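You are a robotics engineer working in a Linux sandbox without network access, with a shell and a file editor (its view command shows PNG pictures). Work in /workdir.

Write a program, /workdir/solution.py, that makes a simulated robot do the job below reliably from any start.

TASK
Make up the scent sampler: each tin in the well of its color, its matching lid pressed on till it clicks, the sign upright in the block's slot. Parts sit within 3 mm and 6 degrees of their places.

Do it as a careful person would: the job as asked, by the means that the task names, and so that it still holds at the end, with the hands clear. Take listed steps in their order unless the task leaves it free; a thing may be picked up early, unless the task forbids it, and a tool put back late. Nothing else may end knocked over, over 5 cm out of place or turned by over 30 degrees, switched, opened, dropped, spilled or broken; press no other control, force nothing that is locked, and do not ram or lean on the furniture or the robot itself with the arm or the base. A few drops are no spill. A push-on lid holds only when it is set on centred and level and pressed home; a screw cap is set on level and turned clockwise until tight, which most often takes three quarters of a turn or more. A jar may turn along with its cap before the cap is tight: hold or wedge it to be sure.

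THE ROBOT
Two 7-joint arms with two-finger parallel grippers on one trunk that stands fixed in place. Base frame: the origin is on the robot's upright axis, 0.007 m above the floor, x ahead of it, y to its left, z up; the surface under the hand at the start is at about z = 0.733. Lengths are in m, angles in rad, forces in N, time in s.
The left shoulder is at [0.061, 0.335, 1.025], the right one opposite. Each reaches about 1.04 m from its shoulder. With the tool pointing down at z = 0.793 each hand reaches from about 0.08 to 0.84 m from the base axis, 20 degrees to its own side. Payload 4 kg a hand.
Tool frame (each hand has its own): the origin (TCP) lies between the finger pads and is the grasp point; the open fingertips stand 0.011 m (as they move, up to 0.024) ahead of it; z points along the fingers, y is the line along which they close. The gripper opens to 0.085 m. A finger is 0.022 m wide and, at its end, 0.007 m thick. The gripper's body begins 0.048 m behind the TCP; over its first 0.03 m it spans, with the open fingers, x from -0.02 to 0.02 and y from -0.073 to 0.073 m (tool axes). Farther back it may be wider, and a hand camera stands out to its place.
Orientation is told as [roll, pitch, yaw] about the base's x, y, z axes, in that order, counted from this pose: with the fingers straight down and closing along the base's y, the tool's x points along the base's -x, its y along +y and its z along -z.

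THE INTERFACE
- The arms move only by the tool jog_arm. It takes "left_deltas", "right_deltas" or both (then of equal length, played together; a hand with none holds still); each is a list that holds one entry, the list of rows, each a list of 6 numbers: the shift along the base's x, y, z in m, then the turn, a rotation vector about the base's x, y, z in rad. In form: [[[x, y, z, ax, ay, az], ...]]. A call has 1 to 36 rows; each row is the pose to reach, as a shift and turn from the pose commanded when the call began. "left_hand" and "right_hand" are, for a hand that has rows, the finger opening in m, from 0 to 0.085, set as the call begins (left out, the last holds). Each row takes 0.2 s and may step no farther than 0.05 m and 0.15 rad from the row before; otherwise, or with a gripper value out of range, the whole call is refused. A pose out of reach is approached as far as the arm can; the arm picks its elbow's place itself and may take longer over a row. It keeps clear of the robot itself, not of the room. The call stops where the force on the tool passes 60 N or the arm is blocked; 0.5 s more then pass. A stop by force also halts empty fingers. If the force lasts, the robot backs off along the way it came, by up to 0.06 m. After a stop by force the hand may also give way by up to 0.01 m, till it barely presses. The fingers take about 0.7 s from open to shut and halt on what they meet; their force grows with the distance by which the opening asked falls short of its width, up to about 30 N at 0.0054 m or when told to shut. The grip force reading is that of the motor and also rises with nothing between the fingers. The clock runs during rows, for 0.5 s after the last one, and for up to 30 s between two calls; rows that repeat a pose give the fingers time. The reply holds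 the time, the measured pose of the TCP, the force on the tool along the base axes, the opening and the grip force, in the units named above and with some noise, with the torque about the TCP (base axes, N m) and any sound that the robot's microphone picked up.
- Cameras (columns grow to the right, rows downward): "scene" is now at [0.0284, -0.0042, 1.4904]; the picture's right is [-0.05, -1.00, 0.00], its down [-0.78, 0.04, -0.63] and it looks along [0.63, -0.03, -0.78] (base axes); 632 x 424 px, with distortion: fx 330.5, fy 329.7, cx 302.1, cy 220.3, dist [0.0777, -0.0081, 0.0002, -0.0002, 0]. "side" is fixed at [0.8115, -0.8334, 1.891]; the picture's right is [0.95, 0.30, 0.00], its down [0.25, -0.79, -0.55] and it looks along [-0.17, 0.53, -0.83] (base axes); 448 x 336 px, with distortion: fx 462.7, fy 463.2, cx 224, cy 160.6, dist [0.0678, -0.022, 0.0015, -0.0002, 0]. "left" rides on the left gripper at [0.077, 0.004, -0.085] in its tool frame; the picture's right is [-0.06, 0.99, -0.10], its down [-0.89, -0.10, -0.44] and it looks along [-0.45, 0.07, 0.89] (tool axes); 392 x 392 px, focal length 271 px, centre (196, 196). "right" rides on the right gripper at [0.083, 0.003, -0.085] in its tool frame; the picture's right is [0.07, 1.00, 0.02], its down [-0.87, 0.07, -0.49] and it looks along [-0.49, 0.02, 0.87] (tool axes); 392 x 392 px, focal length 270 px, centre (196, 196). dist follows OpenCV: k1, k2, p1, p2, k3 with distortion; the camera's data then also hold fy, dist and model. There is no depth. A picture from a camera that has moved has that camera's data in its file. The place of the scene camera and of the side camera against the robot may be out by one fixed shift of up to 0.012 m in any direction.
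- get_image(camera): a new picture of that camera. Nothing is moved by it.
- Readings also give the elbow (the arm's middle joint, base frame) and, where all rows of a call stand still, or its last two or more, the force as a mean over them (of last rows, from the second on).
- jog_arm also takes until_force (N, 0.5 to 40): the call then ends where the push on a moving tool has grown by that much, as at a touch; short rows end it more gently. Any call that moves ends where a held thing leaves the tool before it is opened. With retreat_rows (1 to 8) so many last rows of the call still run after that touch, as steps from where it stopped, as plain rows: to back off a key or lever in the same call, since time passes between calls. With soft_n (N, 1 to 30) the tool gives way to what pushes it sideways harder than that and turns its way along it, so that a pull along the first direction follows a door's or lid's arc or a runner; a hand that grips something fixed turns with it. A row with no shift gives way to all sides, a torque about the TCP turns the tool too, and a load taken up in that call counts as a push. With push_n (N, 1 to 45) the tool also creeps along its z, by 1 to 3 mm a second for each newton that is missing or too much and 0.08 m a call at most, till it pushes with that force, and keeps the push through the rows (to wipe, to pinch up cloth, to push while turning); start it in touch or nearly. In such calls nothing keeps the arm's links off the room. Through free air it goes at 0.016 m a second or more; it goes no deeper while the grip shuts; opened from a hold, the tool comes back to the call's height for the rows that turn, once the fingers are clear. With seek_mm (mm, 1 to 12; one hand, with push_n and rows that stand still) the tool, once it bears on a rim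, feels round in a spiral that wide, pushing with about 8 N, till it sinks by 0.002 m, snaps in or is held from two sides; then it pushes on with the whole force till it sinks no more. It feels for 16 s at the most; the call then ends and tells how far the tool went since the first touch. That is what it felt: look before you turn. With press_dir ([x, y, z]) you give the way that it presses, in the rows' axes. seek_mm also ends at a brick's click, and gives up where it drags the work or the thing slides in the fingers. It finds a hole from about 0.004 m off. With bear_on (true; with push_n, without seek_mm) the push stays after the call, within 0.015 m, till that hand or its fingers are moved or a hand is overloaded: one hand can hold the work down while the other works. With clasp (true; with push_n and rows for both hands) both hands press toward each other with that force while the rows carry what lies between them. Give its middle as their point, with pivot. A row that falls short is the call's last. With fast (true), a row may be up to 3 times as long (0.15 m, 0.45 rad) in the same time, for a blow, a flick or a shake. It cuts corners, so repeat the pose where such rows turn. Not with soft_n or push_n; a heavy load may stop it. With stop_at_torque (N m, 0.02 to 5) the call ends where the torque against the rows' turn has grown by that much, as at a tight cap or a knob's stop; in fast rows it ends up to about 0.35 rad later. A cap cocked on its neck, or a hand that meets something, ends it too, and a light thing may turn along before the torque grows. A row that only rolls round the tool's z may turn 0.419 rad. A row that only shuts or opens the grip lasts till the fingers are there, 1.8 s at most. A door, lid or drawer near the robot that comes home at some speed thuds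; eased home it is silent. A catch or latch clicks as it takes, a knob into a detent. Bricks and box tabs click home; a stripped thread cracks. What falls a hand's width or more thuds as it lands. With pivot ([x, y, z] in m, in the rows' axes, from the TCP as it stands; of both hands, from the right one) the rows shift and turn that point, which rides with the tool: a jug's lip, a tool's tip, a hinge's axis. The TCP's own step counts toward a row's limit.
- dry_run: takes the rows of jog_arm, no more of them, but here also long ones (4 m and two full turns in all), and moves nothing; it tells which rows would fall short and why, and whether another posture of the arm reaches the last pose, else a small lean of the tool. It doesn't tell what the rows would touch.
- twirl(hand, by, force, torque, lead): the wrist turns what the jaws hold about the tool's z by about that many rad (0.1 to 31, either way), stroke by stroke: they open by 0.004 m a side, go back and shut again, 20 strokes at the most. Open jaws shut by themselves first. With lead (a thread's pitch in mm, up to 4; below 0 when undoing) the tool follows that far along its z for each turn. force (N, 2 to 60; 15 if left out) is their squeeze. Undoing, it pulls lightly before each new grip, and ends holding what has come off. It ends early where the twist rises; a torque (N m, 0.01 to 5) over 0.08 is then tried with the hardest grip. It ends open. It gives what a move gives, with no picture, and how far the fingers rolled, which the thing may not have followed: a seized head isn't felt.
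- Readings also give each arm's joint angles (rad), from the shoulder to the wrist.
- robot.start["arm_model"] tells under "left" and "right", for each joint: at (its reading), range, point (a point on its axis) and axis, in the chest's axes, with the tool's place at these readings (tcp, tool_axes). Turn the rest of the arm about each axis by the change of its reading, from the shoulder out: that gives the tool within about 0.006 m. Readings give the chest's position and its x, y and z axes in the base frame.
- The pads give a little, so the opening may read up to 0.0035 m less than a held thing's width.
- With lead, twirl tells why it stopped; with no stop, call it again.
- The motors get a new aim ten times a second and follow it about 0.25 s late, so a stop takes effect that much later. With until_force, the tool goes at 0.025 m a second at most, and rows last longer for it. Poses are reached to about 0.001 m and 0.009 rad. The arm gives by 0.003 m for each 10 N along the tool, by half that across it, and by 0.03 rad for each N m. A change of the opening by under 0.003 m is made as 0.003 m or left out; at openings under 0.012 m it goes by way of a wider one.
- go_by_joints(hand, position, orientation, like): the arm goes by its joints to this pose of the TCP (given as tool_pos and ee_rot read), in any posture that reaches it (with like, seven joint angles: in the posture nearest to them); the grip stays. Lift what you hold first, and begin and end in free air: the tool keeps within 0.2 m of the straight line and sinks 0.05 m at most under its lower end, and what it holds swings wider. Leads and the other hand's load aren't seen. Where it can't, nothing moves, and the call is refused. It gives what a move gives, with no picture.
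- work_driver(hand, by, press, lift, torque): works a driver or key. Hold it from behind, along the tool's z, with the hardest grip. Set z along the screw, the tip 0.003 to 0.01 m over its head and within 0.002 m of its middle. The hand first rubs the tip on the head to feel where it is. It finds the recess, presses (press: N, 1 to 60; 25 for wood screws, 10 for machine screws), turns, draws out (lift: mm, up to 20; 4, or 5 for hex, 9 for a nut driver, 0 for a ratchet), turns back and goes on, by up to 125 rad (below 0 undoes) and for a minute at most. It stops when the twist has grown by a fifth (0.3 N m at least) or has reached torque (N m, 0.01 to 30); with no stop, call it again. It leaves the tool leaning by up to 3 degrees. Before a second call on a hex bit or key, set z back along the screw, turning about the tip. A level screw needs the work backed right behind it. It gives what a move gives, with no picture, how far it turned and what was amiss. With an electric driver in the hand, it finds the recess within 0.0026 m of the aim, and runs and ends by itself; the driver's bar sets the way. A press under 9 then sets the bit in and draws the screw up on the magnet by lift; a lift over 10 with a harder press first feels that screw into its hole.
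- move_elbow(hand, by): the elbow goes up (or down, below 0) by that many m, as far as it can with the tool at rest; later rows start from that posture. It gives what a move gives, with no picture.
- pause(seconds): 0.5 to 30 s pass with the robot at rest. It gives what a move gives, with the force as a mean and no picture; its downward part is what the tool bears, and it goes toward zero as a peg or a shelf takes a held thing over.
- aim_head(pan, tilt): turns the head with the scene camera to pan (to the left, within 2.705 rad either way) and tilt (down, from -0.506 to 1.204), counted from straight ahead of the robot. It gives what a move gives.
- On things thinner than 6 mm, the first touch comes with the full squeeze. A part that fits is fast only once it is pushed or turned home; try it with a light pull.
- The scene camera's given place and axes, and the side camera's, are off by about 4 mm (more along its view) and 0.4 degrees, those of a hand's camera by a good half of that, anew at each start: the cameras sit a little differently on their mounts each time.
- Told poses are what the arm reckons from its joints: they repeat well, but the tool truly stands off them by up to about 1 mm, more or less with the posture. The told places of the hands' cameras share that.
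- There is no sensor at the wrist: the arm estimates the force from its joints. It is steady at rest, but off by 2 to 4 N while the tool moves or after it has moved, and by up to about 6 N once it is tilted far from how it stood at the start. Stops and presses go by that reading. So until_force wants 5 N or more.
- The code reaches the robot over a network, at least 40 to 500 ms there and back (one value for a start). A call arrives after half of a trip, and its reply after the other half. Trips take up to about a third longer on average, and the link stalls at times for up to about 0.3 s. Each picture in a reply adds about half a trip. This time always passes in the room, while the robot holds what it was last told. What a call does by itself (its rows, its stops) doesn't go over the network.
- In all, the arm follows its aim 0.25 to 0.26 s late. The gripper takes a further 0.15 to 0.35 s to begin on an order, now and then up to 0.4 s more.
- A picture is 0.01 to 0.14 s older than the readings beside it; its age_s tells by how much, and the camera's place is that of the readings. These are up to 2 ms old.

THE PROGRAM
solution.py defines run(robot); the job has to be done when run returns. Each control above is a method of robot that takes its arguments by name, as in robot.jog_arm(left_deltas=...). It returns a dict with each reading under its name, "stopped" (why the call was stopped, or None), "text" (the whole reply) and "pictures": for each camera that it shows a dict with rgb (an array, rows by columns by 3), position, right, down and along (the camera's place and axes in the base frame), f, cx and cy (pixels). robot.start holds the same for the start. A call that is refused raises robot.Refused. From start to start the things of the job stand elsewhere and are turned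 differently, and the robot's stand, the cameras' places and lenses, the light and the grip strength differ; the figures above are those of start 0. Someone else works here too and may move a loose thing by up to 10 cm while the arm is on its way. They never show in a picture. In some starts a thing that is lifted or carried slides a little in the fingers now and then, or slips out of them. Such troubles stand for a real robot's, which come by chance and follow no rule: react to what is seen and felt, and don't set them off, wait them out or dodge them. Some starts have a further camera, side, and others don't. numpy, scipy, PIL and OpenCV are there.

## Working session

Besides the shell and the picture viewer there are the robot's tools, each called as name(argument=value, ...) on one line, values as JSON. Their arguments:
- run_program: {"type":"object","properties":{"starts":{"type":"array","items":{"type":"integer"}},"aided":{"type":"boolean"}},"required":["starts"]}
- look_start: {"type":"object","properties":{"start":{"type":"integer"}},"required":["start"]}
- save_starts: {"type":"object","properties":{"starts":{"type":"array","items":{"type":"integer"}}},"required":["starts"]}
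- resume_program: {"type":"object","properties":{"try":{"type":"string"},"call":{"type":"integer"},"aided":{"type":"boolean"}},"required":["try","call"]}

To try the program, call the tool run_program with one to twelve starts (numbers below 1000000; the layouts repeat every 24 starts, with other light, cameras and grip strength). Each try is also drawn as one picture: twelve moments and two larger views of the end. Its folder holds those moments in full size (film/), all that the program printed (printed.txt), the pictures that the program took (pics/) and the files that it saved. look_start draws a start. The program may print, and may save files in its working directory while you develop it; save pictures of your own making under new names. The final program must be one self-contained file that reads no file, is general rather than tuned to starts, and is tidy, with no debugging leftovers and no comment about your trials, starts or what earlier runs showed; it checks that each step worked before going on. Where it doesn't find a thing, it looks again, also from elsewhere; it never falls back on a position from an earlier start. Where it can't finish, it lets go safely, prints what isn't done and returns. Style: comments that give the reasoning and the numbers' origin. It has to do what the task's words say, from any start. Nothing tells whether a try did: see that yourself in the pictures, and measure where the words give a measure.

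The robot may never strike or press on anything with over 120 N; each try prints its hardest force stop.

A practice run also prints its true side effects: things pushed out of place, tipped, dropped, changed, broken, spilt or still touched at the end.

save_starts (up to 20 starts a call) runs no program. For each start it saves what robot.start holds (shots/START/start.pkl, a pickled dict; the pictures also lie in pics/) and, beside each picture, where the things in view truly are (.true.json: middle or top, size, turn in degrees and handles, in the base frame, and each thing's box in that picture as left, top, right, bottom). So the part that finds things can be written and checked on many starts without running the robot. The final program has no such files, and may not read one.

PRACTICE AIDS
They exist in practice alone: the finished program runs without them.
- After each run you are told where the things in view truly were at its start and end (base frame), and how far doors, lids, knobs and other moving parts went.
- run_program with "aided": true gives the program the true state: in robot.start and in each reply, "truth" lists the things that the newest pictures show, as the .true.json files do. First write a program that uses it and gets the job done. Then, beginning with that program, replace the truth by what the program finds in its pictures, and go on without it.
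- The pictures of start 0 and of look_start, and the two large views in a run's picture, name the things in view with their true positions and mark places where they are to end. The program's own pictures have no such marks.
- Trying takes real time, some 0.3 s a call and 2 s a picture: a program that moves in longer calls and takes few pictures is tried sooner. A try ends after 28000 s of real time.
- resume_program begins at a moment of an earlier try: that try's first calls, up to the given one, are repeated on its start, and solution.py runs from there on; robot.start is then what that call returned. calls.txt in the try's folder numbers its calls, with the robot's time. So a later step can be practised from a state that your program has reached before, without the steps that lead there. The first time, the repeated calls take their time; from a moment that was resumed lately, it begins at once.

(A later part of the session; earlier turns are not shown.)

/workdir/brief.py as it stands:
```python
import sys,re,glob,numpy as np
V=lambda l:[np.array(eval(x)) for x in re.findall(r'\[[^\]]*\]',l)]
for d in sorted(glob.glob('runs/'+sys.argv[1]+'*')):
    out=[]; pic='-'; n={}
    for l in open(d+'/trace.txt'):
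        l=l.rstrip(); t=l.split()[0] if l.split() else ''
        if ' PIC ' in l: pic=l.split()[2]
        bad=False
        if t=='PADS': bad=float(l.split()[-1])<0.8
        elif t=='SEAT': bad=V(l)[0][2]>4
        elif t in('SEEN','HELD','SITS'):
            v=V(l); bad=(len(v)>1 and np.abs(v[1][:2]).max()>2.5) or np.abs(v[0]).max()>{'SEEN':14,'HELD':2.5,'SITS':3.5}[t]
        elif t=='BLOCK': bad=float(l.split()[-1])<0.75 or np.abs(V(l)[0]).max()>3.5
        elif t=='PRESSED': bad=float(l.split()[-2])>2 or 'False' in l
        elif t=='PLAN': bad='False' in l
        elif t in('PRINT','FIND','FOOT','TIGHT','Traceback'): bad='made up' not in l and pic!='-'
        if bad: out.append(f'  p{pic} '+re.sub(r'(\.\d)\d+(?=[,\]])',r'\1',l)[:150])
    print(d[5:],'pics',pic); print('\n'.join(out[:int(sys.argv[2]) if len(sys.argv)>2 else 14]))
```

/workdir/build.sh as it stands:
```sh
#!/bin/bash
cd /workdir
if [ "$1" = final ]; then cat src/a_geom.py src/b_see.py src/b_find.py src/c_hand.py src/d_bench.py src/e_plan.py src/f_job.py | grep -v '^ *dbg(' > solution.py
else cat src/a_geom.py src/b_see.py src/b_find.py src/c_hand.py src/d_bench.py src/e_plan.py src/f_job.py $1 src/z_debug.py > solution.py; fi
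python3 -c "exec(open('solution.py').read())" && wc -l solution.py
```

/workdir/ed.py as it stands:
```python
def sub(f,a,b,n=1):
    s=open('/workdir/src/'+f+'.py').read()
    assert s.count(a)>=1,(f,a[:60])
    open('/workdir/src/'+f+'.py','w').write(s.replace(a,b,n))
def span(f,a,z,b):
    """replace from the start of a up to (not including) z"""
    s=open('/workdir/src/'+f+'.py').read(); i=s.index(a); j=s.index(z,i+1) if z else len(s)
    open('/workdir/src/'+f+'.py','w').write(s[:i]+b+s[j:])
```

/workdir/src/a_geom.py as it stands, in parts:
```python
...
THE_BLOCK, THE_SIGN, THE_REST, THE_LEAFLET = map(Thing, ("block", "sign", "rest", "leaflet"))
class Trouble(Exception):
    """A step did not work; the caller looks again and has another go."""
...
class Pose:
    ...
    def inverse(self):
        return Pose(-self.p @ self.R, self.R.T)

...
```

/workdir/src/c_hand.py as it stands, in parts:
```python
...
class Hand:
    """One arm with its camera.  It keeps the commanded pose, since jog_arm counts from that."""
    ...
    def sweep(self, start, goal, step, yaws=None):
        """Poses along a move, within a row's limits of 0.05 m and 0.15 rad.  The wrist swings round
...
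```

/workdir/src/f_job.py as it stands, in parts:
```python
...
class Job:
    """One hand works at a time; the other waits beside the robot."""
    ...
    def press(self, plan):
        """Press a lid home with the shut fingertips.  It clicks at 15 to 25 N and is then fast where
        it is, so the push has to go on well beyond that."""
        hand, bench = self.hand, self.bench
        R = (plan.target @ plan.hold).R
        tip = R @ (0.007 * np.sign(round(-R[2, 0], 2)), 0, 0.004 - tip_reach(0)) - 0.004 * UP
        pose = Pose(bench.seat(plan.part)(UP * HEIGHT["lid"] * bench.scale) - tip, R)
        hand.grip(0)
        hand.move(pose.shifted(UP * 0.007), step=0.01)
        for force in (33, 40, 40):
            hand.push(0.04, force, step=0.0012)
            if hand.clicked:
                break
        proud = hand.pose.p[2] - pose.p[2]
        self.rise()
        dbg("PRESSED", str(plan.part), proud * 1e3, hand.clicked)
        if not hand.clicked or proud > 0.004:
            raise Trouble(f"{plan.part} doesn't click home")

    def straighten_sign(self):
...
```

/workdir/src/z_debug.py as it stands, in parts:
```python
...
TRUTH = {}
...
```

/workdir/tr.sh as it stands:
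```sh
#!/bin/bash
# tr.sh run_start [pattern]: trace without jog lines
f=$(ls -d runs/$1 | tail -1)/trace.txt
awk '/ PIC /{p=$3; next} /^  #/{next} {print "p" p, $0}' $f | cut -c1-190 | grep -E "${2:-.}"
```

run_program(starts=[63,26,40,49,56,58,65,66,67,68,69,70], aided=true)

```text
start 63: the program ran to its end; ended at 394 s after 235 calls; force stops 0; side effects: none; picture: runs/018_start63/film.png
truly, at the start (base frame, m): sampler block middle [0.667, -0.116, 0.763], turned -102.0 degrees; purple tin candle middle [0.507, 0.14, 0.768], turned 56.0 degrees; green tin candle middle [0.679, 0.161, 0.768], turned 89.0 degrees; yellow tin candle middle [0.476, -0.1, 0.768], turned 124.0 degrees; pink tin candle middle [0.433, 0.046, 0.768], turned 27.0 degrees; blue tin candle middle [0.792, -0.164, 0.768], turned 2.0 degrees; sampler sign middle [0.795, -0.304, 0.799], turned 102.0 degrees; purple tin lid middle [0.587, -0.526, 0.756], turned 24.0 degrees; green tin lid middle [0.657, -0.453, 0.756], turned 149.0 degrees; yellow tin lid middle [0.76, -0.481, 0.756], turned -52.0 degrees; pink tin lid middle [0.468, -0.411, 0.756], turned -89.0 degrees; blue tin lid middle [0.544, -0.184, 0.756], turned 20.0 degrees
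truly, at the end (base frame, m): sampler block middle [0.667, -0.116, 0.763], turned -102.0 degrees; purple tin candle middle [0.695, 0.016, 0.783], turned 59.0 degrees; green tin candle middle [0.68, -0.05, 0.783], turned 32.0 degrees; yellow tin candle middle [0.666, -0.115, 0.783], turned 157.0 degrees; pink tin candle middle [0.651, -0.182, 0.783], turned 30.0 degrees; blue tin candle middle [0.637, -0.247, 0.783], turned 111.0 degrees; sampler sign middle [0.71, -0.126, 0.808], turned 78.0 degrees; purple tin lid middle [0.695, 0.016, 0.798], turned 12.0 degrees; green tin lid middle [0.68, -0.05, 0.798], turned 147.0 degrees; yellow tin lid middle [0.666, -0.115, 0.798], turned -50.0 degrees; pink tin lid middle [0.651, -0.182, 0.798], turned -87.0 degrees; blue tin lid middle [0.637, -0.247, 0.798], turned 38.0 degrees
The sampler is made up.

start 26: the program ran to its end; ended at 397 s after 247 calls; force stops 0; side effects: none; picture: runs/018_start26/film.png
truly, at the start (base frame, m): sampler block middle [0.457, -0.035, 0.747], turned 9.0 degrees; purple tin candle middle [0.586, 0.237, 0.752], turned 27.0 degrees; green tin candle middle [0.794, 0.219, 0.752], turned -40.0 degrees; yellow tin candle middle [0.662, 0.078, 0.752], turned -85.0 degrees; pink tin candle middle [0.466, -0.143, 0.752], turned 112.0 degrees; blue tin candle middle [0.362, 0.134, 0.752], turned 141.0 degrees; sampler sign middle [0.71, -0.129, 0.785], turned 75.0 degrees; purple tin lid middle [0.689, -0.307, 0.739], turned -166.0 degrees; green tin lid middle [0.514, -0.287, 0.739], turned 132.0 degrees; yellow tin lid middle [0.569, -0.186, 0.739], turned -29.0 degrees; pink tin lid middle [0.386, -0.358, 0.739], turned -48.0 degrees; blue tin lid middle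 [0.554, -0.384, 0.739], turned -28.0 degrees; sign rest middle [0.71, -0.129, 0.744], turned -105.0 degrees
truly, at the end (base frame, m): sampler block middle [0.457, -0.035, 0.747], turned 9.0 degrees; purple tin candle middle [0.318, -0.06, 0.767], turned 22.0 degrees; green tin candle middle [0.388, -0.048, 0.767], turned -32.0 degrees; yellow tin candle middle [0.458, -0.036, 0.767], turned -91.0 degrees; pink tin candle middle [0.527, -0.026, 0.767], turned 121.0 degrees; blue tin candle middle [0.596, -0.014, 0.767], turned 133.0 degrees; sampler sign middle [0.45, 0.011, 0.793], turned -171.0 degrees; purple tin lid middle [0.318, -0.06, 0.783], turned -172.0 degrees; green tin lid middle [0.388, -0.048, 0.783], turned 125.0 degrees; yellow tin lid middle [0.458, -0.036, 0.783], turned -36.0 degrees; pink tin lid middle [0.527, -0.026, 0.783], turned -54.0 degrees; blue tin lid middle [0.596, -0.014, 0.783], turned 19.0 degrees
Trouble: the right arm stopped in row 5 (right hand): the held thing left the tool; the commanded pose is now the measured one
The sampler is made up.

start 40: the program ran to its end; ended at 417 s after 237 calls; force stops 0; side effects: none; picture: runs/018_start40/film.png
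truly, at the start (base frame, m): sampler block middle [0.674, -0.049, 0.757], turned -71.0 degrees; purple tin candle middle [0.604, 0.237, 0.762], turned -14.0 degrees; green tin candle middle [0.701, 0.217, 0.762], turned -146.0 degrees; yellow tin candle middle [0.764, 0.16, 0.762], turned 33.0 degrees; pink tin candle middle [0.516, 0.157, 0.762], turned 65.0 degrees; blue tin candle middle [0.362, 0.046, 0.762], turned 58.0 degrees; sampler sign middle [0.825, -0.156, 0.792], turned 92.0 degrees; purple tin lid middle [0.657, -0.265, 0.751], turned 85.0 degrees; green tin lid middle [0.489, -0.426, 0.751], turned 16.0 degrees; yellow tin lid middle [0.555, -0.062, 0.751], turned 17.0 degrees; pink tin lid middle [0.411, -0.234, 0.751], turned 0.0 degrees; blue tin lid middle [0.762, -0.322, 0.751], turned 8.0 degrees; sign rest middle [0.825, -0.156, 0.755], turned -88.0 degrees
truly, at the end (base frame, m): sampler block middle [0.674, -0.049, 0.757], turned -71.0 degrees; purple tin candle middle [0.632, 0.07, 0.776], turned -9.0 degrees; green tin candle middle [0.653, 0.011, 0.776], turned -172.0 degrees; yellow tin candle middle [0.673, -0.049, 0.776], turned -8.0 degrees; pink tin candle middle [0.693, -0.109, 0.776], turned 35.0 degrees; blue tin candle middle [0.713, -0.169, 0.776], turned 61.0 degrees; sampler sign middle [0.714, -0.036, 0.799], turned 108.0 degrees; purple tin lid middle [0.632, 0.07, 0.79], turned 88.0 degrees; green tin lid middle [0.653, 0.011, 0.79], turned 19.0 degrees; yellow tin lid middle [0.673, -0.049, 0.79], turned 21.0 degrees; pink tin lid middle [0.693, -0.109, 0.79], turned 3.0 degrees; blue tin lid middle [0.713, -0.169, 0.79], turned 12.0 degrees
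The sampler is made up.

start 49: the program ran to its end; ended at 542 s after 251 calls; force stops 0; side effects: none; picture: runs/018_start49/film.png
truly, at the start (base frame, m): sampler block middle [0.655, -0.075, 0.754], turned -105.0 degrees; purple tin candle middle [0.587, 0.205, 0.759], turned 96.0 degrees; green tin candle middle [0.533, 0.245, 0.759], turned -65.0 degrees; yellow tin candle middle [0.752, 0.17, 0.759], turned 81.0 degrees; pink tin candle middle [0.679, 0.253, 0.759], turned 62.0 degrees; blue tin candle middle [0.535, 0.05, 0.759], turned 39.0 degrees; sampler sign middle [0.739, -0.138, 0.79], turned 75.0 degrees; purple tin lid middle [0.659, -0.402, 0.747], turned 105.0 degrees; green tin lid middle [0.339, -0.279, 0.747], turned 48.0 degrees; yellow tin lid middle [0.463, -0.196, 0.747], turned -91.0 degrees; pink tin lid middle [0.808, -0.354, 0.747], turned 125.0 degrees; blue tin lid middle [0.453, -0.087, 0.747], turned -107.0 degrees; sign rest middle [0.739, -0.138, 0.751], turned -105.0 degrees
truly, at the end (base frame, m): sampler block middle [0.655, -0.075, 0.754], turned -105.0 degrees; purple tin candle middle [0.687, 0.054, 0.773], turned 97.0 degrees; green tin candle middle [0.669, -0.01, 0.773], turned -35.0 degrees; yellow tin candle middle [0.653, -0.075, 0.773], turned 82.0 degrees; pink tin candle middle [0.636, -0.138, 0.773], turned -27.0 degrees; blue tin candle middle [0.62, -0.202, 0.773], turned 70.0 degrees; sampler sign middle [0.697, -0.085, 0.798], turned 75.0 degrees; purple tin lid middle [0.687, 0.054, 0.788], turned 107.0 degrees; green tin lid middle [0.669, -0.01, 0.788], turned 79.0 degrees; yellow tin lid middle [0.653, -0.075, 0.788], turned -91.0 degrees; pink tin lid middle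 [0.636, -0.138, 0.788], turned 156.0 degrees; blue tin lid middle [0.62, -0.202, 0.788], turned -91.0 degrees
Trouble: the sign doesn't sit right
The sampler is made up.

start 56: the program ran to its end; ended at 434 s after 250 calls; force stops 0; side effects: none; picture: runs/018_start56/film.png
truly, at the start (base frame, m): sampler block middle [0.665, -0.034, 0.757], turned -89.0 degrees; purple tin candle middle [0.472, 0.268, 0.762], turned -152.0 degrees; green tin candle middle [0.465, 0.021, 0.762], turned 117.0 degrees; yellow tin candle middle [0.531, 0.071, 0.762], turned 166.0 degrees; pink tin candle middle [0.732, 0.295, 0.762], turned -78.0 degrees; blue tin candle middle [0.517, 0.189, 0.762], turned -142.0 degrees; sampler sign middle [0.787, -0.144, 0.794], turned 82.0 degrees; purple tin lid middle [0.474, -0.158, 0.75], turned -120.0 degrees; green tin lid middle [0.781, -0.421, 0.75], turned -130.0 degrees; yellow tin lid middle [0.655, -0.366, 0.75], turned 98.0 degrees; pink tin lid middle [0.942, -0.221, 0.75], turned 1.0 degrees; blue tin lid middle [0.53, -0.32, 0.75], turned -80.0 degrees
truly, at the end (base frame, m): sampler block middle [0.665, -0.034, 0.757], turned -89.0 degrees; purple tin candle middle [0.66, 0.104, 0.777], turned -146.0 degrees; green tin candle middle [0.661, 0.036, 0.777], turned 74.0 degrees; yellow tin candle middle [0.663, -0.033, 0.777], turned 167.0 degrees; pink tin candle middle [0.665, -0.103, 0.777], turned -92.0 degrees; blue tin candle middle [0.666, -0.171, 0.777], turned 174.0 degrees; sampler sign middle [0.71, -0.032, 0.803], turned 91.0 degrees; purple tin lid middle [0.66, 0.104, 0.792], turned -164.0 degrees; green tin lid middle [0.661, 0.036, 0.792], turned -83.0 degrees; yellow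 tin lid middle [0.663, -0.033, 0.792], turned 100.0 degrees; pink tin lid middle [0.665, -0.103, 0.792], turned 72.0 degrees; blue tin lid middle [0.666, -0.171, 0.792], turned -79.0 degrees
The sampler is made up.

start 58: the program ran to its end; ended at 472 s after 237 calls; force stops 0; side effects: none; picture: runs/018_start58/film.png
truly, at the start (base frame, m): sampler block middle [0.662, 0.073, 0.762], turned -90.0 degrees; purple tin candle middle [0.759, 0.397, 0.768], turned 125.0 degrees; green tin candle middle [0.524, 0.329, 0.768], turned 8.0 degrees; yellow tin candle middle [0.451, 0.194, 0.768], turned -140.0 degrees; pink tin candle middle [0.489, -0.081, 0.768], turned 53.0 degrees; blue tin candle middle [0.547, 0.223, 0.768], turned -126.0 degrees; sampler sign middle [0.782, 0.032, 0.8], turned 85.0 degrees; purple tin lid middle [0.636, -0.23, 0.755], turned -109.0 degrees; green tin lid middle [0.876, -0.142, 0.755], turned 33.0 degrees; yellow tin lid middle [0.518, 0.083, 0.755], turned -24.0 degrees; pink tin lid middle [0.73, -0.239, 0.755], turned 77.0 degrees; blue tin lid middle [0.622, -0.357, 0.755], turned 147.0 degrees; sign rest middle [0.782, 0.032, 0.759], turned -95.0 degrees
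truly, at the end (base frame, m): sampler block middle [0.662, 0.074, 0.762], turned -90.0 degrees; purple tin candle middle [0.662, 0.213, 0.783], turned 125.0 degrees; green tin candle middle [0.661, 0.144, 0.783], turned 8.0 degrees; yellow tin candle middle [0.661, 0.073, 0.783], turned -140.0 degrees; pink tin candle middle [0.66, 0.004, 0.783], turned 53.0 degrees; blue tin candle middle [0.66, -0.066, 0.783], turned 83.0 degrees; sampler sign middle [0.708, 0.073, 0.808], turned 90.0 degrees; purple tin lid middle [0.662, 0.213, 0.798], turned -109.0 degrees; green tin lid middle [0.661, 0.144, 0.798], turned 108.0 degrees; yellow tin lid middle [0.661, 0.073, 0.798], turned 21.0 degrees; pink tin lid middle [0.66, 0.004, 0.798], turned 122.0 degrees; blue tin lid middle [0.66, -0.066, 0.798], turned 146.0 degrees
The sampler is made up.

start 65: the program ran to its end; ended at 479 s after 237 calls; force stops 0; side effects: none; picture: runs/018_start65/film.png
truly, at the start (base frame, m): sampler block middle [0.684, 0.052, 0.756], turned -97.0 degrees; purple tin candle middle [0.572, 0.162, 0.761], turned 97.0 degrees; green tin candle middle [0.553, -0.019, 0.761], turned -123.0 degrees; yellow tin candle middle [0.482, 0.278, 0.761], turned -20.0 degrees; pink tin candle middle [0.694, 0.391, 0.761], turned -158.0 degrees; blue tin candle middle [0.457, 0.133, 0.761], turned -151.0 degrees; sampler sign middle [0.782, -0.061, 0.794], turned 79.0 degrees; purple tin lid middle [0.483, -0.096, 0.748], turned 161.0 degrees; green tin lid middle [0.692, -0.216, 0.748], turned 2.0 degrees; yellow tin lid middle [0.526, -0.209, 0.748], turned -4.0 degrees; pink tin lid middle [0.8, -0.281, 0.748], turned -98.0 degrees; blue tin lid middle [0.435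, -0.224, 0.748], turned -25.0 degrees
truly, at the end (base frame, m): sampler block middle [0.684, 0.052, 0.756], turned -97.0 degrees; purple tin candle middle [0.699, 0.192, 0.776], turned 91.0 degrees; green tin candle middle [0.691, 0.123, 0.776], turned -129.0 degrees; yellow tin candle middle [0.682, 0.053, 0.776], turned -25.0 degrees; pink tin candle middle [0.674, -0.017, 0.776], turned -164.0 degrees; blue tin candle middle [0.667, -0.087, 0.776], turned -112.0 degrees; sampler sign middle [0.73, 0.047, 0.802], turned 83.0 degrees; purple tin lid middle [0.699, 0.192, 0.792], turned -161.0 degrees; green tin lid middle [0.691, 0.123, 0.792], turned 86.0 degrees; yellow tin lid middle [0.682, 0.053, 0.792], turned -55.0 degrees; pink tin lid middle [0.674, -0.017, 0.792], turned -60.0 degrees; blue tin lid middle [0.667, -0.087, 0.792], turned -32.0 degrees
The sampler is made up.

start 66: the program ran to its end; ended at 410 s after 246 calls; force stops 0; side effects: none; picture: runs/018_start66/film.png
truly, at the start (base frame, m): sampler block middle [0.66, -0.027, 0.746], turned -100.0 degrees; purple tin candle middle [0.418, -0.042, 0.751], turned -132.0 degrees; green tin candle middle [0.452, 0.043, 0.751], turned -69.0 degrees; yellow tin candle middle [0.525, 0.324, 0.751], turned -84.0 degrees; pink tin candle middle [0.726, 0.276, 0.751], turned -68.0 degrees; blue tin candle middle [0.698, 0.199, 0.751], turned -156.0 degrees; sampler sign middle [0.799, -0.046, 0.782], turned 73.0 degrees; purple tin lid middle [0.505, -0.173, 0.739], turned 115.0 degrees; green tin lid middle [0.565, -0.436, 0.739], turned -38.0 degrees; yellow tin lid middle [0.756, -0.347, 0.739], turned 158.0 degrees; pink tin lid middle [0.869, -0.247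, 0.739], turned 69.0 degrees; blue tin lid middle [0.612, -0.27, 0.739], turned -17.0 degrees
truly, at the end (base frame, m): sampler block middle [0.66, -0.027, 0.746], turned -100.0 degrees; purple tin candle middle [0.682, 0.106, 0.765], turned -127.0 degrees; green tin candle middle [0.67, 0.04, 0.765], turned -37.0 degrees; yellow tin candle middle [0.658, -0.026, 0.765], turned -83.0 degrees; pink tin candle middle [0.646, -0.092, 0.765], turned -168.0 degrees; blue tin candle middle [0.634, -0.158, 0.765], turned -150.0 degrees; sampler sign middle [0.703, -0.034, 0.79], turned 80.0 degrees; purple tin lid middle [0.682, 0.106, 0.78], turned 120.0 degrees; green tin lid middle [0.67, 0.04, 0.78], turned -48.0 degrees; yellow tin lid middle [0.658, -0.026, 0.78], turned 163.0 degrees; pink tin lid middle [0.646, -0.092, 0.78], turned 121.0 degrees; blue tin lid middle [0.634, -0.158, 0.78], turned -12.0 degrees
Trouble: the right arm stopped in row 6 (right hand): the held thing left the tool; the commanded pose is now the measured one
The sampler is made up.

start 67: the program ran to its end; ended at 459 s after 235 calls; force stops 0; side effects: none; picture: runs/018_start67/film.png
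truly, at the start (base frame, m): sampler block middle [0.633, -0.01, 0.743], turned -107.0 degrees; purple tin candle middle [0.501, 0.083, 0.748], turned 52.0 degrees; green tin candle middle [0.747, 0.363, 0.748], turned 68.0 degrees; yellow tin candle middle [0.53, 0.021, 0.748], turned -163.0 degrees; pink tin candle middle [0.672, 0.275, 0.748], turned -49.0 degrees; blue tin candle middle [0.54, 0.318, 0.748], turned -61.0 degrees; sampler sign middle [0.805, -0.021, 0.779], turned 116.0 degrees; purple tin lid middle [0.678, -0.268, 0.736], turned 127.0 degrees; green tin lid middle [0.459, -0.241, 0.736], turned -30.0 degrees; yellow tin lid middle [0.404, -0.079, 0.736], turned 118.0 degrees; pink tin lid middle [0.883, -0.273, 0.736], turned 163.0 degrees; blue tin lid middle [0.508, -0.333, 0.736], turned 156.0 degrees; sign rest middle [0.805, -0.021, 0.74], turned -64.0 degrees
truly, at the end (base frame, m): sampler block middle [0.633, -0.01, 0.743], turned -107.0 degrees; purple tin candle middle [0.671, 0.118, 0.762], turned 49.0 degrees; green tin candle middle [0.652, 0.054, 0.762], turned 36.0 degrees; yellow tin candle middle [0.632, -0.009, 0.762], turned -164.0 degrees; pink tin candle middle [0.613, -0.073, 0.762], turned -51.0 degrees; blue tin candle middle [0.593, -0.137, 0.762], turned -63.0 degrees; sampler sign middle [0.675, -0.023, 0.787], turned 73.0 degrees; purple tin lid middle [0.671, 0.118, 0.777], turned 155.0 degrees; green tin lid middle [0.652, 0.054, 0.777], turned -32.0 degrees; yellow tin lid middle [0.632, -0.009, 0.777], turned 116.0 degrees; pink tin lid middle [0.613, -0.073, 0.777], turned -122.0 degrees; blue tin lid middle [0.593, -0.137, 0.777], turned 153.0 degrees
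The sampler is made up.

start 68: the program ran to its end; ended at 401 s after 234 calls; force stops 0; side effects: none; picture: runs/018_start68/film.png
truly, at the start (base frame, m): sampler block middle [0.642, -0.227, 0.757], turned -102.0 degrees; purple tin candle middle [0.611, 0.135, 0.762], turned -101.0 degrees; green tin candle middle [0.719, -0.013, 0.762], turned 137.0 degrees; yellow tin candle middle [0.734, 0.056, 0.762], turned -6.0 degrees; pink tin candle middle [0.513, -0.087, 0.762], turned 162.0 degrees; blue tin candle middle [0.517, 0.029, 0.762], turned -84.0 degrees; sampler sign middle [0.748, -0.28, 0.794], turned 83.0 degrees; purple tin lid middle [0.726, -0.544, 0.75], turned -125.0 degrees; green tin lid middle [0.589, -0.599, 0.75], turned 108.0 degrees; yellow tin lid middle [0.47, -0.195, 0.75], turned 117.0 degrees; pink tin lid middle [0.518, -0.586, 0.75], turned 152.0 degrees; blue tin lid middle [0.455, -0.344, 0.75], turned -102.0 degrees; sign rest middle [0.748, -0.28, 0.754], turned -97.0 degrees
truly, at the end (base frame, m): sampler block middle [0.642, -0.227, 0.757], turned -102.0 degrees; purple tin candle middle [0.669, -0.09, 0.777], turned -113.0 degrees; green tin candle middle [0.655, -0.159, 0.777], turned 171.0 degrees; yellow tin candle middle [0.64, -0.227, 0.777], turned -17.0 degrees; pink tin candle middle [0.625, -0.294, 0.777], turned 165.0 degrees; blue tin candle middle [0.611, -0.363, 0.777], turned -81.0 degrees; sampler sign middle [0.687, -0.236, 0.803], turned 78.0 degrees; purple tin lid middle [0.669, -0.09, 0.792], turned -122.0 degrees; green tin lid middle [0.655, -0.159, 0.792], turned 111.0 degrees; yellow tin lid middle [0.64, -0.227, 0.792], turned 119.0 degrees; pink tin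 lid middle [0.625, -0.294, 0.792], turned 155.0 degrees; blue tin lid middle [0.611, -0.363, 0.792], turned -99.0 degrees
The sampler is made up.

start 69: the program ran to its end; ended at 474 s after 235 calls; force stops 0; side effects: none; picture: runs/018_start69/film.png
truly, at the start (base frame, m): sampler block middle [0.628, -0.092, 0.757], turned -91.0 degrees; purple tin candle middle [0.619, 0.221, 0.762], turned 157.0 degrees; green tin candle middle [0.468, -0.014, 0.762], turned -138.0 degrees; yellow tin candle middle [0.695, 0.112, 0.762], turned 63.0 degrees; pink tin candle middle [0.477, 0.255, 0.762], turned 156.0 degrees; blue tin candle middle [0.417, 0.099, 0.762], turned 56.0 degrees; sampler sign middle [0.746, -0.056, 0.791], turned 84.0 degrees; purple tin lid middle [0.555, -0.33, 0.751], turned 111.0 degrees; green tin lid middle [0.449, -0.213, 0.751], turned 134.0 degrees; yellow tin lid middle [0.755, -0.382, 0.751], turned 158.0 degrees; pink tin lid middle [0.379, -0.192, 0.751], turned 133.0 degrees; blue tin lid middle [0.336, -0.356, 0.751], turned 81.0 degrees; sign rest middle [0.746, -0.056, 0.754], turned -96.0 degrees
truly, at the end (base frame, m): sampler block middle [0.628, -0.091, 0.757], turned -91.0 degrees; purple tin candle middle [0.63, 0.033, 0.775], turned 156.0 degrees; green tin candle middle [0.628, -0.029, 0.775], turned -94.0 degrees; yellow tin candle middle [0.627, -0.091, 0.775], turned 62.0 degrees; pink tin candle middle [0.625, -0.154, 0.775], turned -160.0 degrees; blue tin candle middle [0.624, -0.216, 0.775], turned 55.0 degrees; sampler sign middle [0.669, -0.093, 0.798], turned 89.0 degrees; purple tin lid middle [0.63, 0.033, 0.789], turned 110.0 degrees; green tin lid middle [0.628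, -0.029, 0.789], turned 147.0 degrees; yellow tin lid middle [0.627, -0.091, 0.789], turned 157.0 degrees; pink tin lid middle [0.625, -0.154, 0.789], turned 132.0 degrees; blue tin lid middle [0.624, -0.216, 0.789], turned 124.0 degrees
The sampler is made up.

start 70: the program ran to its end; ended at 389 s after 233 calls; force stops 0; side effects: none; picture: runs/018_start70/film.png
truly, at the start (base frame, m): sampler block middle [0.6, -0.068, 0.758], turned -83.0 degrees; purple tin candle middle [0.73, 0.1, 0.763], turned -134.0 degrees; green tin candle middle [0.445, 0.231, 0.763], turned -135.0 degrees; yellow tin candle middle [0.712, 0.254, 0.763], turned -103.0 degrees; pink tin candle middle [0.645, 0.148, 0.763], turned -144.0 degrees; blue tin candle middle [0.469, -0.166, 0.763], turned -179.0 degrees; sampler sign middle [0.732, -0.124, 0.792], turned 110.0 degrees; purple tin lid middle [0.558, -0.348, 0.751], turned 1.0 degrees; green tin lid middle [0.469, -0.034, 0.751], turned 22.0 degrees; yellow tin lid middle [0.363, -0.203, 0.751], turned 56.0 degrees; pink tin lid middle [0.653, -0.384, 0.751], turned 115.0 degrees; blue tin lid middle [0.755, -0.261, 0.751], turned 30.0 degrees; sign rest middle [0.732, -0.124, 0.755], turned -71.0 degrees
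truly, at the end (base frame, m): sampler block middle [0.6, -0.068, 0.758], turned -83.0 degrees; purple tin candle middle [0.584, 0.057, 0.776], turned -127.0 degrees; green tin candle middle [0.591, -0.006, 0.776], turned -173.0 degrees; yellow tin candle middle [0.599, -0.068, 0.776], turned -95.0 degrees; pink tin candle middle [0.606, -0.13, 0.776], turned -138.0 degrees; blue tin candle middle [0.614, -0.193, 0.776], turned 144.0 degrees; sampler sign middle [0.641, -0.063, 0.799], turned 97.0 degrees; purple tin lid middle [0.584, 0.057, 0.79], turned 9.0 degrees; green tin lid middle [0.591, -0.006, 0.79], turned 14.0 degrees; yellow tin lid middle [0.599, -0.068, 0.79], turned 64.0 degrees; pink tin lid middle [0.606, -0.13, 0.79], turned 123.0 degrees; blue tin lid middle [0.614, -0.193, 0.79], turned 37.0 degrees
The sampler is made up.
```

```bash
cd /workdir && mkdir -p tmp/v3 && cp src/* tmp/v3/ && python3 brief.py 018 12 | grep -v '^$' | cut -c1-120; grep -h PRESSED runs/018*/trace.txt | awk '{printf "%.1f\n",$5}' | sort -n | tr '\n' ' '; echo; grep -c "until_force': 40" runs/018*/trace.txt | cut -d: -f2 | tr '\n' ' '
```

```text
018_start26 pics 50
  p41 PRINT Trouble: the right arm stopped in row 5 (right hand): the held thing left the tool; the commanded pose is no
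  p42 SEEN the blue lid [27.6, 88.0, 0.0] 0.0 ERR [0.6, -0.0, 0.7] tilt 0
018_start40 pics 49
  p10 SEAT the green tin [-0.1, 0.4, 7.2]
018_start49 pics 52
  p26 BLOCK [0.0, 0.0, -0.0] 0.0 0.0
  p49 PRINT Trouble: the sign doesn't sit right
018_start56 pics 50
  p18 HELD the pink tin [0.7, 0.0, -4.2] 0.65 ERR [-1.5, 1.9, -2.1] tilt 2
  p35 PLAN the pink lid right 7.14 [0.0, 40.0, -150.0] [0.0, 40.0, -80.0] False
  p36 PLAN the pink lid right 7.14 [0.0, 40.0, -150.0] [0.0, 40.0, -80.0] False
018_start58 pics 48
  p26 PRESSED the purple lid 2.592 True
  p31 PRESSED the green lid 2.773 True
018_start63 pics 49
  p4 SEEN the purple tin [-5.4, 57.2, 0.0] 0.0 ERR [-0.8, -1.8, 0.6] tilt 0
  p5 SEEN the purple tin [-1.5, 30.8, 0.0] 0.0 ERR [-0.3, 0.1, 0.6] tilt 0
  p23 HELD the blue tin [1.1, 0.1, -4.4] 0.747 ERR [0.2, -0.7, -0.5] tilt 1
018_start65 pics 48
018_start66 pics 50
  p37 PRINT Trouble: the right arm stopped in row 6 (right hand): the held thing left the tool; the commanded pose is no
018_start67 pics 48
  p39 PRESSED the pink lid 2.366 True
018_start68 pics 47
018_start69 pics 48
018_start70 pics 48
0.0 0.2 0.2 0.3 0.3 0.3 0.4 0.5 0.5 0.5 0.5 0.5 0.5 0.5 0.6 0.6 0.7 0.7 0.7 0.7 0.7 0.7 0.7 0.7 0.8 0.8 0.8 0.8 0.8 0.8 0.9 0.9 0.9 0.9 0.9 0.9 1.0 1.0 1.0 1.0 1.0 1.1 1.1 1.1 1.2 1.2 1.2 1.3 1.3 1.5 1.5 1.5 1.6 1.6 1.6 1.7 2.0 2.4 2.6 2.8 
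0 0 0 0 0 0 0 0 0 0 0 0 
```

```bash
cd /workdir && grep -B3 'held thing left' runs/018_start66/trace.txt | head -4 | cut -c1-130; python3 - <<'E'
from ed import *
sub('f_job','''        if not hand.clicked or proud > 0.004:
            raise Trouble(f"{plan.part} doesn't click home")
''','''        if not hand.clicked or proud > 0.005:
            raise Trouble(f"{plan.part} doesn't click home")
        hand.clicked = False
''')
E
cat > tmp/x_drop.py <<'E'

KINDS = ("tin", "lid"); CHANCE = 0.6
_move, _init = Hand.move, Job.__init__
def _i(self, robot):
    global JOB, RNG, DROPPED
    _init(self, robot); JOB = self; RNG = np.random.default_rng(int(robot.start['left_tool_pos'][0] * 1e4)); DROPPED = set()
def _m(self, goal, step=0.045, opening=None, touch=None):
    plan = JOB.carried
    if plan and plan.part.kind in KINDS and plan.part not in DROPPED and np.linalg.norm((goal.p - self.aim.p)[:2]) > 0.08:
        DROPPED.add(plan.part)
        if RNG.random() < CHANCE:
            poses = self.sweep(self.aim, goal, step); k = RNG.integers(len(poses))
            _move(self, poses[k])
            try: _move(self, poses[min(k + 2, len(poses) - 1)], opening=self.width + 0.006)
            except Trouble: pass
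            _move(self, self.aim, opening=0); self.robot.pause(seconds=1); self.robot.get_image(camera="scene")
            t = TRUTH[{'tin': f'{plan.part.colour} tin candle', 'lid': f'{plan.part.colour} tin lid', 'sign': 'sampler sign'}[plan.part.kind]]
            rel = JOB.bench.things[THE_BLOCK].inverse()(t['centre']) * 1e3
            raise Trouble(f"DROP {plan.part} {k}/{len(poses)} at {rel.round().astype(int).tolist()} tilt {t['tilt']}")
    return _move(self, goal, step, opening, touch)
Hand.move, Job.__init__ = _m, _i
E
./build.sh tmp/x_drop.py
```

```text
SEEN the pink lid [0.082, -0.09, 0.0] 0.0 ERR [0.5, 0.1, -0.1] tilt 0
  #174 r 292.0 11 {'until_force': 8} [0.8642, -0.248, 0.7543] [0.002, 0.345, -2.882] F [-0.6, -0.1, -0.2] w 0.068 0.0 j [-0.3, 0.6
  #175 r 293.7 1 {'right_hand': 0.0} [0.8642, -0.2477, 0.7554] [0.0, 0.345, -2.882] F [-1.3, 0.2, 2.1] w 0.054 34.1 j [-0.3, 0.6, 
  #176 r 295.8 6  [0.8634, -0.2476, 0.7894] [0.002, 0.347, -2.88] F [-0.8, -2.2, -2.3] w 0.0 2.3 j [-0.3, 0.6, 0.1] stopped in row
1565 solution.py
```

run_program(starts=[71,72,76,78,85,92], aided=true)

```text
start 71: the program ran to its end; ended at 87 s after 32 calls; force stops 0; side effects: none; picture: runs/019_start71/film.png
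truly, at the start (base frame, m): sampler block middle [0.655, -0.17, 0.743], turned -98.0 degrees; purple tin candle middle [0.596, 0.106, 0.748], turned -24.0 degrees; green tin candle middle [0.535, -0.031, 0.748], turned 173.0 degrees; yellow tin candle middle [0.474, 0.052, 0.748], turned 177.0 degrees; pink tin candle middle [0.518, 0.159, 0.748], turned -58.0 degrees; blue tin candle middle [0.759, 0.066, 0.748], turned 134.0 degrees; sampler sign middle [0.754, -0.232, 0.778], turned 79.0 degrees; purple tin lid middle [0.791, -0.503, 0.737], turned 153.0 degrees; green tin lid middle [0.576, -0.383, 0.737], turned -104.0 degrees; yellow tin lid middle [0.558, -0.515, 0.737], turned 62.0 degrees; pink tin lid middle [0.477, -0.138, 0.737], turned 103.0 degrees; blue tin lid middle [0.776, -0.406, 0.737], turned -7.0 degrees
truly, at the end (base frame, m): sampler block middle [0.655, -0.17, 0.743], turned -98.0 degrees; purple tin candle middle [0.596, 0.106, 0.748], turned -24.0 degrees; green tin candle middle [0.535, -0.031, 0.748], turned 173.0 degrees; yellow tin candle middle [0.474, 0.052, 0.748], turned 177.0 degrees; pink tin candle middle [0.518, 0.159, 0.748], turned -58.0 degrees; blue tin candle middle [0.759, 0.066, 0.748], turned 134.0 degrees; sampler sign middle [0.754, -0.232, 0.778], turned 79.0 degrees; purple tin lid middle [0.791, -0.503, 0.737], turned 153.0 degrees; green tin lid middle [0.576, -0.383, 0.737], turned -104.0 degrees; yellow tin lid middle [0.558, -0.515, 0.737], turned 62.0 degrees; pink tin lid middle [0.477, -0.138, 0.737], turned 103.0 degrees; blue tin lid middle [0.776, -0.406, 0.737], turned -7.0 degrees
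Trouble: the block is not in sight
Trouble: the block is not in sight
Trouble: the block is not in sight
Not in place: the purple tin, the green tin, the yellow tin, the pink tin, the blue tin, the purple lid, the green lid, the yellow lid, the pink lid, the blue lid, the sign

start 72: the simulator could not run this start; take another

start 76: the simulator could not run this start; take another

start 78: the simulator could not run this start; take another

start 85: the simulator could not run this start; take another

start 92: the simulator could not run this start; take another
```

```bash
cd /workdir && ls && ls src && wc -l src/* && cat build.sh && ./tr.sh 019_start71 | head -50
```

```text
base.py
brief.py
build.sh
data.py
ds.py
ed.py
lib.py
pics
rect.py
runs
sheet.py
shots
solution.py
src
start0
summ.py
t_app.py
t_blk.py
t_blob.py
t_bundle.py
t_cal.py
t_col.py
t_held.py
t_leaf.py
t_lid.py
t_mul.py
t_p2.py
t_p3.py
t_pad.py
t_rad.py
t_sc.py
t_sg.py
t_shape.py
t_slot.py
t_survey.py
t_var.py
t_zoom.py
tmp
tr.sh
a_geom.py
b_find.py
b_see.py
c_hand.py
d_bench.py
e_plan.py
f_job.py
x_aided.py
z_debug.py
  164 src/a_geom.py
  180 src/b_find.py
  269 src/b_see.py
  168 src/c_hand.py
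  176 src/d_bench.py
  141 src/e_plan.py
  398 src/f_job.py
  159 src/x_aided.py
   48 src/z_debug.py
 1703 total
#!/bin/bash
cd /workdir
if [ "$1" = final ]; then cat src/a_geom.py src/b_see.py src/b_find.py src/c_hand.py src/d_bench.py src/e_plan.py src/f_job.py | grep -v '^ *dbg(' > solution.py
else cat src/a_geom.py src/b_see.py src/b_find.py src/c_hand.py src/d_bench.py src/e_plan.py src/f_job.py $1 src/z_debug.py > solution.py; fi
python3 -c "exec(open('solution.py').read())" && wc -l solution.py
p FIND the block
p0 SEARCH block [0.652, -0.157, 0.74] -1.71 0.977
p0 SEARCH leaflet [0.874, -0.058, 0.74] -1.71 0.939
p0 SEARCH rest [0.754, -0.223, 0.74] -1.85 0.93
p1 PADS right [1.033, 1.858, -1.748] 0.93
p1 TABLE 0.731
p2 SEARCH block [0.647, -0.303, 0.731] -1.676 0.752
p2 PRINT Trouble: the block is not in sight
p2 FIND the block
p3 SEARCH block [0.67, -0.106, 0.731] -1.71 0.785
p3 TABLE 0.731
p4 SEARCH block [0.653, -0.233, 0.731] -1.71 0.771
p4 PRINT Trouble: the block is not in sight
p4 FIND the block
p5 SEARCH block [0.656, -0.229, 0.731] -1.71 0.772
p6 SEARCH block [0.658, -0.16, 0.731] -1.71 0.976
p6 SEARCH leaflet [0.886, -0.058, 0.731] -1.71 0.94
p6 SEARCH rest [0.76, -0.226, 0.731] -1.815 0.926
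p6 TABLE 0.731
p7 SEARCH block [0.641, -0.301, 0.731] -1.71 0.733
p7 PRINT Trouble: the block is not in sight
p7 PRINT Not in place: the purple tin, the green tin, the yellow tin, the pink tin, the blue tin, the purple lid, the green lid, the yellow lid, the pink lid, the blue lid, the sign
p7 CPU 11.538
```

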